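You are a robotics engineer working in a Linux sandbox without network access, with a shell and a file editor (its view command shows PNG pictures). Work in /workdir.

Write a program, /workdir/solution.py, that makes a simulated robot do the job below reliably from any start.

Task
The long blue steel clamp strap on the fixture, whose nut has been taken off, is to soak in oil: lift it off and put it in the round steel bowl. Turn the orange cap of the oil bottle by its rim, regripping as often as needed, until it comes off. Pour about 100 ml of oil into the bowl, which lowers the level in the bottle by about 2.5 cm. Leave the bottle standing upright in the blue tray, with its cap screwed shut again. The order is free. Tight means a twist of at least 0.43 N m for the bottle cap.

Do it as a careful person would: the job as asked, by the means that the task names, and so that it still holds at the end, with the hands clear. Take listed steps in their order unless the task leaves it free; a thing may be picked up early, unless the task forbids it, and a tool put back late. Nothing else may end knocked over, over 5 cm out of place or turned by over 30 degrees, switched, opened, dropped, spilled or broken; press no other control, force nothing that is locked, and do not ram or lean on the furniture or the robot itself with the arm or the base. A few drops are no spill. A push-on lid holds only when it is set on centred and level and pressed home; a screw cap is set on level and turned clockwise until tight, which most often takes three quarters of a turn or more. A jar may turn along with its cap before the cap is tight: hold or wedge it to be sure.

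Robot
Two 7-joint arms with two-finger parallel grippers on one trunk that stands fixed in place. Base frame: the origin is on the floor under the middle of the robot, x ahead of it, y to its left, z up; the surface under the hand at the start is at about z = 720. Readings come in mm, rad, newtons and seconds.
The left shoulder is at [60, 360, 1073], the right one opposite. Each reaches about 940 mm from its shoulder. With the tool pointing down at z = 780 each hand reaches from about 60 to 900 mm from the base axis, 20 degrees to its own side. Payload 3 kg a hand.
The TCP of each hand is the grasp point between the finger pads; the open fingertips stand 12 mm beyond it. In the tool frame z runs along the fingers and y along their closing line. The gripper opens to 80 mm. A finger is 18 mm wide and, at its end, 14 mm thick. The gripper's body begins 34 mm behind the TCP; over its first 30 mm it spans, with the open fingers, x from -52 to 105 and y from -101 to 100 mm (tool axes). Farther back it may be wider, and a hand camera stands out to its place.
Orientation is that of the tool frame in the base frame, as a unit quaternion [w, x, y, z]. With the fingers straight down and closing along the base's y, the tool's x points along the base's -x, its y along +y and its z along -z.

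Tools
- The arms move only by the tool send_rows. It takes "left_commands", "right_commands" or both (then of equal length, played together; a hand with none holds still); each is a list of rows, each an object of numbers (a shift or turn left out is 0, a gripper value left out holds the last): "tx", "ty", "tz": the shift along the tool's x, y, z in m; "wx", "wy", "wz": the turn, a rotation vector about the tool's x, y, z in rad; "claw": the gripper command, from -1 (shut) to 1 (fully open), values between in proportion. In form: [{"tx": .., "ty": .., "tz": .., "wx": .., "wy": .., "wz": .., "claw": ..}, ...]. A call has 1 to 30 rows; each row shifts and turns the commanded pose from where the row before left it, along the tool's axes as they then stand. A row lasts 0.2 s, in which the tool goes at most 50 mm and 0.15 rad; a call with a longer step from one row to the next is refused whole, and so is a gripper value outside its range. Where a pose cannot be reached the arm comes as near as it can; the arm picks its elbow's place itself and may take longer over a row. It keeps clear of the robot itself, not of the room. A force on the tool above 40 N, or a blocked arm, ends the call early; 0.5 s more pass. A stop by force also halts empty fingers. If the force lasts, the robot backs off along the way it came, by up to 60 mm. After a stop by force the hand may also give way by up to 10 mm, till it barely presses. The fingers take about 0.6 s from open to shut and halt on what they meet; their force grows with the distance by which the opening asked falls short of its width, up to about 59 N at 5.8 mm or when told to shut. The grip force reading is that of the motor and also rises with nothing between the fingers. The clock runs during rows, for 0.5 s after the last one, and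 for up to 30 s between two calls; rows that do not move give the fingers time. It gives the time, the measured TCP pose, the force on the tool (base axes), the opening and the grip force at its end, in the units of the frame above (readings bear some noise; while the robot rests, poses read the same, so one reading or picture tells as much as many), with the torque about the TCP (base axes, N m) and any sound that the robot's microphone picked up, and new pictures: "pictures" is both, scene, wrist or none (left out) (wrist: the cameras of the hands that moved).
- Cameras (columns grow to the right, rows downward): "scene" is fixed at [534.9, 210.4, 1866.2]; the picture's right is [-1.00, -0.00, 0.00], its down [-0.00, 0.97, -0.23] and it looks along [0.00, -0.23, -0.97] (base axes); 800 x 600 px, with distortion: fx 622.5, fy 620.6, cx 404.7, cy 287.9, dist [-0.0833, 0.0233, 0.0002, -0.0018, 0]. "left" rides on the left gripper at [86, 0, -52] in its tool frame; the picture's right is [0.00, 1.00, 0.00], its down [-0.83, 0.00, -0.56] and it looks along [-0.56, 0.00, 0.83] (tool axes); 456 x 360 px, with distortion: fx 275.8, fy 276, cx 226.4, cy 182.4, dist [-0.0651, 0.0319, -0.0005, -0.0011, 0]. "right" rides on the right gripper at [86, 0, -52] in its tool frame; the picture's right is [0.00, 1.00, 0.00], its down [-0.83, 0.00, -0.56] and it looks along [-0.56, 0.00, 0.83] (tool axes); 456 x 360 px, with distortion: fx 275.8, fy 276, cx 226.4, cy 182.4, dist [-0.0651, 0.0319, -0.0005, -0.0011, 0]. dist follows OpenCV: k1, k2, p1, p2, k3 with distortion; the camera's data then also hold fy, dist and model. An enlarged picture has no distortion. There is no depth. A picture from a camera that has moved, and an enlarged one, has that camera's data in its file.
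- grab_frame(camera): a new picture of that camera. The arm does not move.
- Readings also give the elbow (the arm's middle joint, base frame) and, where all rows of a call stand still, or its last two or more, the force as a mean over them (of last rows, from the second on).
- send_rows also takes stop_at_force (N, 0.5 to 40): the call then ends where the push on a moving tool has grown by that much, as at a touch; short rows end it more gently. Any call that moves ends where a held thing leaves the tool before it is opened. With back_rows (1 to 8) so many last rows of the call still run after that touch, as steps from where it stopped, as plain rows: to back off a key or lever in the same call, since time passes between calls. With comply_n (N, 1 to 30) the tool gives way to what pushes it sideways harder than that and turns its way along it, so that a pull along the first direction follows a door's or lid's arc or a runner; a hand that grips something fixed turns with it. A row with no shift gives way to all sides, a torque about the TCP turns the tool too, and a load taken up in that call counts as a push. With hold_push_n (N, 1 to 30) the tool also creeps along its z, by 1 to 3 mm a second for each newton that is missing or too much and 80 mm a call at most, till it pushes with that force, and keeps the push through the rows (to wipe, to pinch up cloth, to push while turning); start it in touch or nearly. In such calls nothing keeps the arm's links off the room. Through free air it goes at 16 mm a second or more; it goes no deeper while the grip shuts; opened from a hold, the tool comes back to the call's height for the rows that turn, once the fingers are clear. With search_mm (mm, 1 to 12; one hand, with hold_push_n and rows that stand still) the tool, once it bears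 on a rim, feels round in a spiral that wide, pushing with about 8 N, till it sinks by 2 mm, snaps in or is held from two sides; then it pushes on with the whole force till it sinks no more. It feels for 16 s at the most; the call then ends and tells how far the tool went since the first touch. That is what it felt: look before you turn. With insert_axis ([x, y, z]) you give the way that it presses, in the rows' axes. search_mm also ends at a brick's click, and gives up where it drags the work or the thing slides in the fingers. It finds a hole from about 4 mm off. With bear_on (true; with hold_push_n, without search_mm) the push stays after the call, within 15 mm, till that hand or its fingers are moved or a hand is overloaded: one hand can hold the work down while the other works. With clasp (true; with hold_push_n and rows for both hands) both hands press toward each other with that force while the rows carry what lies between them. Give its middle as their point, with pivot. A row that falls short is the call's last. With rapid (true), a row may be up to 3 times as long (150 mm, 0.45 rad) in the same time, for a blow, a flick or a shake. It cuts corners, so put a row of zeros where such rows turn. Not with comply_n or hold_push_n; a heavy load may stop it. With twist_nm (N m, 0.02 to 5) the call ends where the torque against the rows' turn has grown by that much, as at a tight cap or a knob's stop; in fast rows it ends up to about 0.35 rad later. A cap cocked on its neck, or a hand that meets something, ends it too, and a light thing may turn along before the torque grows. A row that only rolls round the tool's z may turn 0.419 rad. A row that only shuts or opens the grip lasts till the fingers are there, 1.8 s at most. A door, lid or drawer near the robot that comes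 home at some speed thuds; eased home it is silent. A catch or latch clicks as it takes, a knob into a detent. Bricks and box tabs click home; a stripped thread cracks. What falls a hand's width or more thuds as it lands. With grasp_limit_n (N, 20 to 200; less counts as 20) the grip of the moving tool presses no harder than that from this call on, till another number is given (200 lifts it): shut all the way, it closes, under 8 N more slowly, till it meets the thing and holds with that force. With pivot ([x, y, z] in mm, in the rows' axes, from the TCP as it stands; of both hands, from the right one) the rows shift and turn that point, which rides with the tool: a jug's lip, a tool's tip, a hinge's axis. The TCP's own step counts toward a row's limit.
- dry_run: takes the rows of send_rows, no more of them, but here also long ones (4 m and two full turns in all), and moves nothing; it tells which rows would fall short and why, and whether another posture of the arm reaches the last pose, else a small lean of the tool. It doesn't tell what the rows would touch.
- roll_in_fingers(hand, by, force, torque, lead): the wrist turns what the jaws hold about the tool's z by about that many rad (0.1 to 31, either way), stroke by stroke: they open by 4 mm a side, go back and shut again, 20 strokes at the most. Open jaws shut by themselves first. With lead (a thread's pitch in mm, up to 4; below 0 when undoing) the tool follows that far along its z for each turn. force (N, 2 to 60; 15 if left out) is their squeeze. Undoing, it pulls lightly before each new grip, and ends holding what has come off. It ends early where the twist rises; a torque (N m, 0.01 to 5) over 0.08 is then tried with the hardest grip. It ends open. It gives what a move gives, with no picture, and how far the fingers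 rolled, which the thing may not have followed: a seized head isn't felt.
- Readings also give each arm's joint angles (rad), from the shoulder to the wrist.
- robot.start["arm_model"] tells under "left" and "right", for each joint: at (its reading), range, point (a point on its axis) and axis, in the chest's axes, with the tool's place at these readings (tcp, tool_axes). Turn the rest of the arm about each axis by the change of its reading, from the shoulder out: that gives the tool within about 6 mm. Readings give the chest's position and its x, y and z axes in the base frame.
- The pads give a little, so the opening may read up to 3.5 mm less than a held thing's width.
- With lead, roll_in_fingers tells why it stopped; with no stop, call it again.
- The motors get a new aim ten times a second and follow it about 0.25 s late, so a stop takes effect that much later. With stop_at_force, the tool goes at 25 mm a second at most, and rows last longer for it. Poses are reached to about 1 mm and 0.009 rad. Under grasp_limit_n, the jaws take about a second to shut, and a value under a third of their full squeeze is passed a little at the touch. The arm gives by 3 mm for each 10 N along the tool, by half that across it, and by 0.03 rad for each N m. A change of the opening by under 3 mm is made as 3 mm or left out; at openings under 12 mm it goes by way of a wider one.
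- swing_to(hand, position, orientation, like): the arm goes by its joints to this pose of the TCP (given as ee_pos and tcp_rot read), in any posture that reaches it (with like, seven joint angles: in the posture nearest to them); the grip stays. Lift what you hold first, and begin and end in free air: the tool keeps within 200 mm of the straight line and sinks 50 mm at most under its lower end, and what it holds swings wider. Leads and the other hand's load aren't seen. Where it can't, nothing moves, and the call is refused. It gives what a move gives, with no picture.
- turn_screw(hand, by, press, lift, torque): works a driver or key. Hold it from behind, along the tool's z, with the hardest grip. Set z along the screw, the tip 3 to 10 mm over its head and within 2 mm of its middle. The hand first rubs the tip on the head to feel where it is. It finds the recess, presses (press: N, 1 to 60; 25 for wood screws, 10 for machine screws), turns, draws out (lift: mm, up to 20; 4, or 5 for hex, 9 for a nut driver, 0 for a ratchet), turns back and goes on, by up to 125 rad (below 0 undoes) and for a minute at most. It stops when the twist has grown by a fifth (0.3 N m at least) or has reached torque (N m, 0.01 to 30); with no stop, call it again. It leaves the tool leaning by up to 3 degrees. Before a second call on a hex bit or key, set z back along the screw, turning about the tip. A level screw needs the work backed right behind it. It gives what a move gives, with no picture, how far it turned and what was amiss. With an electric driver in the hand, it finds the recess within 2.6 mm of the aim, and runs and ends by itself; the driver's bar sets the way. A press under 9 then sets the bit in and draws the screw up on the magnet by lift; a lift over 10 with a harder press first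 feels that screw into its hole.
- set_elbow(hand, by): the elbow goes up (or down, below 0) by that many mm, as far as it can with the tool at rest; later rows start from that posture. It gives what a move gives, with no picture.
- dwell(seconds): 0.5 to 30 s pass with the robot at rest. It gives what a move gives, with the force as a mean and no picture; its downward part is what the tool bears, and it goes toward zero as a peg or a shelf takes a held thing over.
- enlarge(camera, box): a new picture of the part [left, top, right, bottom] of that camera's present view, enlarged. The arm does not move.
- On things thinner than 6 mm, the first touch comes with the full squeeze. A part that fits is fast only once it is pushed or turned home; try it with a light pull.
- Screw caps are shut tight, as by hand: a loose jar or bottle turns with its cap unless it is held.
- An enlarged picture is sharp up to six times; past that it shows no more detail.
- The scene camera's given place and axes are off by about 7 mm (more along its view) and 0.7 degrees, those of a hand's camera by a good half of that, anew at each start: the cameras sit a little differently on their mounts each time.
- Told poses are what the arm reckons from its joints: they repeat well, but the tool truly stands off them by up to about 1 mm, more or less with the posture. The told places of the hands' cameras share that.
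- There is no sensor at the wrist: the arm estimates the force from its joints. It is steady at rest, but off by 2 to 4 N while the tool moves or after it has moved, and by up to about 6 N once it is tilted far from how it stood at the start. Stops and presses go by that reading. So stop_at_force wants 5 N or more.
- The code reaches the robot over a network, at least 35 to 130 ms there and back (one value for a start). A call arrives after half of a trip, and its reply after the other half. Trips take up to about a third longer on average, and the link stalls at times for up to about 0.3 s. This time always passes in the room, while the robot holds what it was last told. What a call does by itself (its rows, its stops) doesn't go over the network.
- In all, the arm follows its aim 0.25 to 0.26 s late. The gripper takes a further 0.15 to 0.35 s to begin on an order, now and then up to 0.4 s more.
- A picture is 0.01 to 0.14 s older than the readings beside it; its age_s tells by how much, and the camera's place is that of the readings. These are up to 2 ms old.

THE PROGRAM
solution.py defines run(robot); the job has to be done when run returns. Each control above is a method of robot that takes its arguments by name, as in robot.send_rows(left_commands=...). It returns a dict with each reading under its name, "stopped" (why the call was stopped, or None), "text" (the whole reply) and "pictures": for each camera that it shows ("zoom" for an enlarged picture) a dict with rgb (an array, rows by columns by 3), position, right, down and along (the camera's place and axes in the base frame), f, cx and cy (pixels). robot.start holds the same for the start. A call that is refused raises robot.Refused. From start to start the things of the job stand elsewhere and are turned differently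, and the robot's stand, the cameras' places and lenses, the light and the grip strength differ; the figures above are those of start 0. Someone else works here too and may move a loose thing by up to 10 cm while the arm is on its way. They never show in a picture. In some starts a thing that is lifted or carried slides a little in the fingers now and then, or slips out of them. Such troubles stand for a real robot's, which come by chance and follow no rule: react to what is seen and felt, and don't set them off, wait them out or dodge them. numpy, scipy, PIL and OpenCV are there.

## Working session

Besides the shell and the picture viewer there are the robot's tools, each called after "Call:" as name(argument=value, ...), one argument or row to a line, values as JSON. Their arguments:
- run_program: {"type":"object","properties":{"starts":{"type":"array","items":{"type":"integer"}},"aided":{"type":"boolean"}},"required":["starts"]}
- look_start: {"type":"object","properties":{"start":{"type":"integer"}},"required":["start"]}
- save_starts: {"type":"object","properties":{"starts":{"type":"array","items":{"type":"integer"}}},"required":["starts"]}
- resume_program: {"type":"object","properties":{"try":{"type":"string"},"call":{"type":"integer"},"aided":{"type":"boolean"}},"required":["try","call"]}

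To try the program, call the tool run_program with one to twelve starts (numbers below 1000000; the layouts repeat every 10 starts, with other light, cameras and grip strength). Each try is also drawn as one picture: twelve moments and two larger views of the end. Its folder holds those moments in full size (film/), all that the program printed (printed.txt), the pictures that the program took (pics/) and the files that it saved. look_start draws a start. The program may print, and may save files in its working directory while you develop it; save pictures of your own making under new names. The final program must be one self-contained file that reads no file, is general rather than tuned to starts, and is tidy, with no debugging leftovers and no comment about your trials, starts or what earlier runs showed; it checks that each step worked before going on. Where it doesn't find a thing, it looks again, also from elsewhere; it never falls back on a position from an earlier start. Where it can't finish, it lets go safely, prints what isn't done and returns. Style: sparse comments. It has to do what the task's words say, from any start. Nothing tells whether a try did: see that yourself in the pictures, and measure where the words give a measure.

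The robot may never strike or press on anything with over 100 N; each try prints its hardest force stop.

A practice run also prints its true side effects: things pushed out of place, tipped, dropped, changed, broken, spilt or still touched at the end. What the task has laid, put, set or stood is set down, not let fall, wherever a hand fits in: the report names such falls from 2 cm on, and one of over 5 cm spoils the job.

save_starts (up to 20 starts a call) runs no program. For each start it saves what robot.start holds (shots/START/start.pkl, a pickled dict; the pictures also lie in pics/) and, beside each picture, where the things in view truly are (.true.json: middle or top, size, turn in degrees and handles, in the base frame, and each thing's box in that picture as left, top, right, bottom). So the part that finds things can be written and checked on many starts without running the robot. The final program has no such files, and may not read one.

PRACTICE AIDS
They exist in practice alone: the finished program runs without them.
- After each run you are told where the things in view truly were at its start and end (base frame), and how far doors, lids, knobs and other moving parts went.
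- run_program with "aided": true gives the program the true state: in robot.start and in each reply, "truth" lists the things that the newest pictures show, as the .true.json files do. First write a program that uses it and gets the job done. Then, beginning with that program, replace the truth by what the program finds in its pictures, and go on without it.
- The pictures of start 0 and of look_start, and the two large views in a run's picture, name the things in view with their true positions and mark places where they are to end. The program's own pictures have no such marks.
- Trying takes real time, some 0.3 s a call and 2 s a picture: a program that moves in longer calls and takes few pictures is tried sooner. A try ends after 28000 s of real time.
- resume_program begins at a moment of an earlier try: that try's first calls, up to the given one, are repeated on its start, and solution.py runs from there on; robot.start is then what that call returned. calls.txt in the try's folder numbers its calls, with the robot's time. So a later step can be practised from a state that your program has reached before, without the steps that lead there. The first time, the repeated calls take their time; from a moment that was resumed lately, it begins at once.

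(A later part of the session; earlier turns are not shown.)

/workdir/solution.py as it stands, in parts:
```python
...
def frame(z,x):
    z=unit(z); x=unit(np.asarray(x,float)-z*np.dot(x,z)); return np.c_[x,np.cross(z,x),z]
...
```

```bash
mkdir -p /workdir/src; cd /workdir; cat > src/p1_geom.py <<'E'
"""Soak the clamp strap: strap into the bowl, 100 ml of oil over it, bottle capped and in the tray.

Lengths are in mm, angles in rad, poses are (position, rotation matrix) in the base frame.
"""
import cv2
import numpy as np
from scipy import ndimage, optimize, signal
from scipy.spatial.transform import Rotation

TABLE = 720.0
STRAP = np.array([157.0, 38.0, 20.0])
STRAP_SEAT = TABLE + 220.0
STUD_OFFSET, STUD_RISE = 32.0, 41.0
BOWL_OUT, BOWL_IN, BOWL_RIM, BOWL_FLOOR = 106.0, 95.0, TABLE + 81.0, TABLE + 7.0
TRAY = np.array([160.0, 110.0, 30.0])
TRAY_FLOOR = TABLE + 4.0
BOTTLE_R, OIL_R, MOUTH_H, RING_H = 37.0, 35.7, 188.0, 170.5
CAP_R, CAP_H, CAP_TOP_H = 18.0, 16.0, 191.0

UP = np.array([0.0, 0.0, 1.0])
rad = np.radians


class Trouble(Exception):
    """A step that cannot be finished."""


# ---------------------------------------------------------------- geometry

def vec(*parts):
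    return np.array(parts, float)


def unit(v):
    return np.asarray(v, float) / np.linalg.norm(v)


def at_height(p, z):
    return vec(p[0], p[1], z)


def heading(angle):
    return vec(np.cos(angle), np.sin(angle), 0)


def bearing(v):
    return np.arctan2(v[1], v[0])


def apart(a, b):
    return float(np.hypot(a[0] - b[0], a[1] - b[1]))


def wrap(angle, period=2 * np.pi):
    return (angle + period / 2) % period - period / 2


def turn(rotvec):
    return cv2.Rodrigues(np.asarray(rotvec, float))[0]


def rotvec_of(R):
    return Rotation.from_matrix(R).as_rotvec()


def tool_down(yaw=0.0):
    """Fingers down, the hand's camera looking along the heading yaw."""
    return turn([0, 0, yaw]) @ np.diag([-1.0, 1.0, -1.0])


def tool_level(yaw):
    """Fingers level along the heading yaw, the hand's camera on top."""
    return np.column_stack([UP, np.cross(heading(yaw), UP), heading(yaw)])


def claw_for(opening):
    return float(np.clip(opening / 40.0 - 1.0, -1.0, 1.0))


def circle(radius, z, n=48):
    a = np.linspace(0, 2 * np.pi, n, endpoint=False)
    return np.column_stack([radius * np.cos(a), radius * np.sin(a), np.full(n, z)])


def corners(size):
    return np.array([[x, y, z] for x in (-.5, .5) for y in (-.5, .5) for z in (-.5, .5)]) * size


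def between(start, end, step, angle):
    """Poses from start (left out) to end, eased in and out, no step over the given ones."""
    (p0, R0), (p1, R1) = start, end
    w = rotvec_of(R0.T @ R1)
    need = max(np.linalg.norm(p1 - p0) / step, np.linalg.norm(w) / angle, 1e-6)
    if need <= 1:
        return [end]
    shares = np.r_[0.4, np.ones(int(np.ceil(need - 0.8))), 0.4]
    return [(p0 + s * (p1 - p0), R0 @ turn(s * w)) for s in np.cumsum(shares) / shares.sum()]


def trace(start, waypoints, step=45.0, angle=0.14):
    poses = []
    for pose in waypoints:
        poses += between(start, pose, step, angle)
        start = pose
    return poses


def pillar(centre, radius, top):
    """Distance function of an upright cylinder standing on the table."""
    def distance(P):
        d = np.column_stack([np.hypot(*(P[:, :2] - centre[:2]).T) - radius, P[:, 2] - top])
        return np.linalg.norm(np.maximum(d, 0), axis=1) + np.minimum(d.max(1), 0)
    return distance


def block(centre, yaw, length, width, top):
    """Distance function of a box standing on the table."""
    def distance(P):
        local = (P - at_height(centre, top)) @ turn([0, 0, yaw])
        d = np.column_stack([abs(local[:, 0]) - length / 2, abs(local[:, 1]) - width / 2, local[:, 2]])
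        return np.linalg.norm(np.maximum(d, 0), axis=1) + np.minimum(d.max(1), 0)
    return distance


def table_clutter(P):
    """Distance to the table with the flat tools on it."""
    return P[:, 2] - (TABLE + 20.0)


# ---------------------------------------------------------------- arm model

HAND_BALLS = np.array(
    [[0, s * 48, 2, 12] for s in (-1, 1)] + [[0, s * 58, -22, 13] for s in (-1, 1)]
    + [[0, y, -56, 23] for y in (-80, -48, -16, 16, 48, 80)] + [[0, y, -90, 30] for y in (-74, -37, 0, 37, 74)]
    + [[-39, 0, -57, 17], [-39, 0, -72, 17], [90, 0, -68, 20], [55, 0, -88, 14], [0, -68, -130, 30],
       [0, 72, -122, 22], [0, 0, -140, 48], [0, 0, -190, 48], [0, 0, -235, 48]], float)


class Model:
    """Kinematics of one arm and a cover of balls for it."""

    def __init__(self, start, side):
        model = start["arm_model"][side]
        chest, origin = np.array(start["chest axes"]).T, np.array(start["chest position"])
        self.zero = np.array(model["at"])
        self.low, self.high = np.array(model["range"]).T
        self.points = np.array(model["point"]) @ chest.T + origin
        self.axes = np.array([unit(chest @ a) for a in model["axis"]])
        self.tcp = chest @ model["tcp"] + origin
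        self.tool = chest @ np.array(model["tool_axes"]).T
        self.shoulder = self.points[0]

    def forward(self, q):
        R, t = np.eye(3), np.zeros(3)
        points, axes = np.empty((7, 3)), np.empty((7, 3))
        for i in range(7):
            points[i], axes[i] = R @ self.points[i] + t, R @ self.axes[i]
            R = R @ turn(self.axes[i] * (q[i] - self.zero[i]))
            t = points[i] - R @ self.points[i]
        return R @ self.tcp + t, R @ self.tool, points, axes

    def solve(self, pose, q, rounds=40):
        """Joint angles near q that reach the pose, or None."""
        for _ in range(rounds):
            p, R, points, axes = self.forward(q)
            error = np.r_[(pose[0] - p) / 300, rotvec_of(pose[1] @ R.T)]
            if np.linalg.norm(error) < 2e-3:
                return q
            J = np.r_[np.cross(axes, p - points).T / 300, axes.T]
            step = J.T @ np.linalg.solve(J @ J.T + 1e-3 * np.eye(6), error)
            q = np.clip(q + step * min(1, 0.4 / abs(step).max()), self.low + 0.03, self.high - 0.03)
        return None

    def follow(self, q, waypoints):
        """The postures along straight moves through the waypoints, or None."""
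        postures = []
        for pose in trace(self.forward(q)[:2], waypoints, 60.0, 0.25):
            new = self.solve(pose, q, 15)
            if new is None or abs(new - q).max() > 0.9:
                return None
            q = new
            postures.append(q)
        return postures

    def slack(self, q):
        """Smallest way left to a joint limit, a stretched elbow or a straight wrist."""
        return min((q - self.low).min(), (self.high - q).min(), q[3] - 0.45, abs(q[5]))

    def balls(self, q, load=None):
        p, R, points, axes = self.forward(q)
        hand = HAND_BALLS if load is None else np.vstack([HAND_BALLS, load])
        shoulder, elbow, wrist = points[1], points[3], points[5]
        arm = [[*(wrist + s * axes[5]), 56] for s in (-45, 0, 45)]
        arm += [[*(wrist + p - 207 * R[:, 2]) / 2, 55], [*elbow, 80], [*(shoulder + elbow) / 2, 70], [*shoulder, 85]]
        arm += [[*(wrist + s * (elbow - wrist)), r] for s, r in ((0.25, 75), (0.5, 68), (0.75, 65))]
        return np.vstack([np.column_stack([hand[:, :3] @ R.T + p, hand[:, 3]]), arm])


def crowd(balls):
    """Distance function of a set of balls."""
    def distance(P):
        return (np.linalg.norm(P[:, None] - balls[None, :, :3], axis=2) - balls[:, 3]).min(1)
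    return distance


def room_left(balls, obstacles):
    return min(float((distance(balls[:, :3]) - balls[:, 3]).min()) for distance in obstacles)


E
cat > src/p3_arm.py <<'E'
# ---------------------------------------------------------------- robot

class Link:
    """The robot and its latest readings."""

    def __init__(self, robot):
        self.robot, self.readings = robot, robot.start

    def call(self, name, **arguments):
        reply = getattr(self.robot, name)(**arguments)
        if "left_ee_pos" in reply:
            self.readings = reply
        return reply

    def picture(self, camera):
        return self.call("grab_frame", camera=camera)["pictures"][camera]


class Arm:
    def __init__(self, link, side):
        self.link, self.side = link, side
        self.model = Model(link.readings, side)
        self.mount_error = np.zeros(6)
        self.load = None
        start = link.readings["pictures"].get(side) or link.picture(side)
        p, R = self.pose
        self.camera_place = R.T @ (start["position"] - p)
        self.camera_axes = R.T @ np.column_stack([start["right"], start["down"], start["along"]])

    def reading(self, name):
        return self.link.readings[f"{self.side}_{name}"]

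    @property
    def pose(self):
        w, x, y, z = self.reading("tcp_rot")
        return vec(*self.reading("ee_pos")), Rotation.from_quat([x, y, z, w]).as_matrix()

    @property
    def joints(self):
        return vec(*self.reading("joint angles"))

    @property
    def opening(self):
        return self.reading("opening")

    def body(self):
        return crowd(self.model.balls(self.joints, self.load))

    def send(self, rows, **options):
        return self.link.call("send_rows", **{f"{self.side}_commands": rows}, **options)

    def move(self, *waypoints, step=45.0, angle=0.14, opening=None, **options):
        """Straight moves through the waypoints; returns why they were stopped, or None."""
        while True:
            p, R = self.pose
            rows, left_over = [], []
            for goal in waypoints:
                poses = between((p, R), goal, step, angle)
                if len(rows) + len(poses) > 30:
                    left_over.append(goal)
                for p1, R1 in poses[:30 - len(rows)]:
                    shift = np.r_[R.T @ (p1 - p) / 1000, rotvec_of(R.T @ R1)]
                    rows.append(dict(zip(("tx", "ty", "tz", "wx", "wy", "wz"), shift.tolist())))
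                    p, R = p1, R1
            if opening is not None:
                rows[0]["claw"] = claw_for(opening)
            stopped = self.send(rows, **options)["stopped"]
            if stopped or not left_over:
                return stopped
            waypoints = left_over

    def shift(self, offset, **options):
        p, R = self.pose
        return self.move((p + offset, R), **options)

    def set_opening(self, opening, **options):
        self.send([{"claw": claw_for(opening)}], **options)
        return self.opening

    def wait(self, seconds):
        return self.link.call("dwell", seconds=float(seconds))

    def look(self):
        return View(self.link.picture(self.side), self)

    def viewpoint(self, place, target, yaw):
        """The pose that has the camera at place, aimed at target, its picture's down side toward yaw."""
        along = unit(target - place)
        right = unit(np.cross(heading(yaw), along))
        R = np.column_stack([right, np.cross(along, right), along]) @ self.camera_axes.T
        return place - R @ self.camera_place, R


E
cat > src/p2_see.py <<'E'
# ---------------------------------------------------------------- seeing

class View:
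    """A picture with its camera."""

    def __init__(self, picture, arm=None):
        self.arm = arm
        self.rgb = np.asarray(picture["rgb"])
        self.told_place = np.array(picture["position"], float)
        self.told_axes = np.column_stack([picture["right"], picture["down"], picture["along"]])
        self.f = picture["f"]
        self.K = np.array([[self.f, 0, picture["cx"]], [0, picture.get("fy", self.f), picture["cy"]], [0, 0, 1]])
        self.dist = np.array(picture.get("dist", np.zeros(5)), float)
E
cat > c1.py <<'E'
def run(robot):
    link=Link(robot); L=Arm(link,'left'); Rt=Arm(link,'right')
    print(robot.dry_run(left_commands=[{'tx':-.5},{'tx':.5}]))
    truth={}
    def note(o):
        for t in o.get('truth') or []: truth[t['name']]=t
    note(robot.start)
    def snap(a): 
        o=link.call('grab_frame',camera=a.side); note(o)
    def go(a,*w,**k):
        qs=a.model.follow(a.joints,w)
        s=a.move(*w,**k)
        print(a.side,s,'err',np.round(a.pose[0]-w[-1][0],1),'q',a.joints,'dq',None if qs is None else np.round(a.joints-qs[-1],2))
    go(Rt,Rt.viewpoint(vec(380,-400,1250),vec(380,-400,720),0)); 
    go(L,L.viewpoint(vec(400,170,1250),vec(400,170,720),0)); 
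    snap(Rt); snap(L)
    go(L,(vec(660,170,1180),tool_down(0)@turn([0,-.2,0]))); snap(L)
    S=np.array(truth['long stop strap']['centre'])
    for off in (vec(-170,-20,190),vec(-120,90,170)):
        go(L,L.viewpoint(S+off,S,0)); snap(L)
    C=np.array(truth['bottle cap']['centre'])
    go(Rt,(vec(330,-560,1150),tool_down(0)))
    go(L,(vec(550,170,1180),tool_down(0)))
    yaw0=bearing(C-L.model.shoulder)
    for h,y in ((150,-1.2),(90,0),(60,1.2)):
        go(L,(C+UP*h,tool_down(yaw0+y))); snap(L)
    go(L,(C+UP*200,tool_down(0)),(vec(350,520,1150),tool_down(0)))
    yaw0=bearing(C-Rt.model.shoulder)
    for h,y in ((150,-1.2),(90,0),(60,1.2)):
        go(Rt,(C+UP*h,tool_down(yaw0+y))); snap(Rt)
    T=np.array(truth['nut tray']['top'])
    go(Rt,(C+UP*100,tool_down(0)),(at_height(T,1000),tool_down(bearing(T-Rt.model.shoulder)))); snap(Rt)
    link.picture('scene')
E
cat src/p1_geom.py src/p2_see.py src/p3_arm.py c1.py > solution.py
```

```text
(no output)
```

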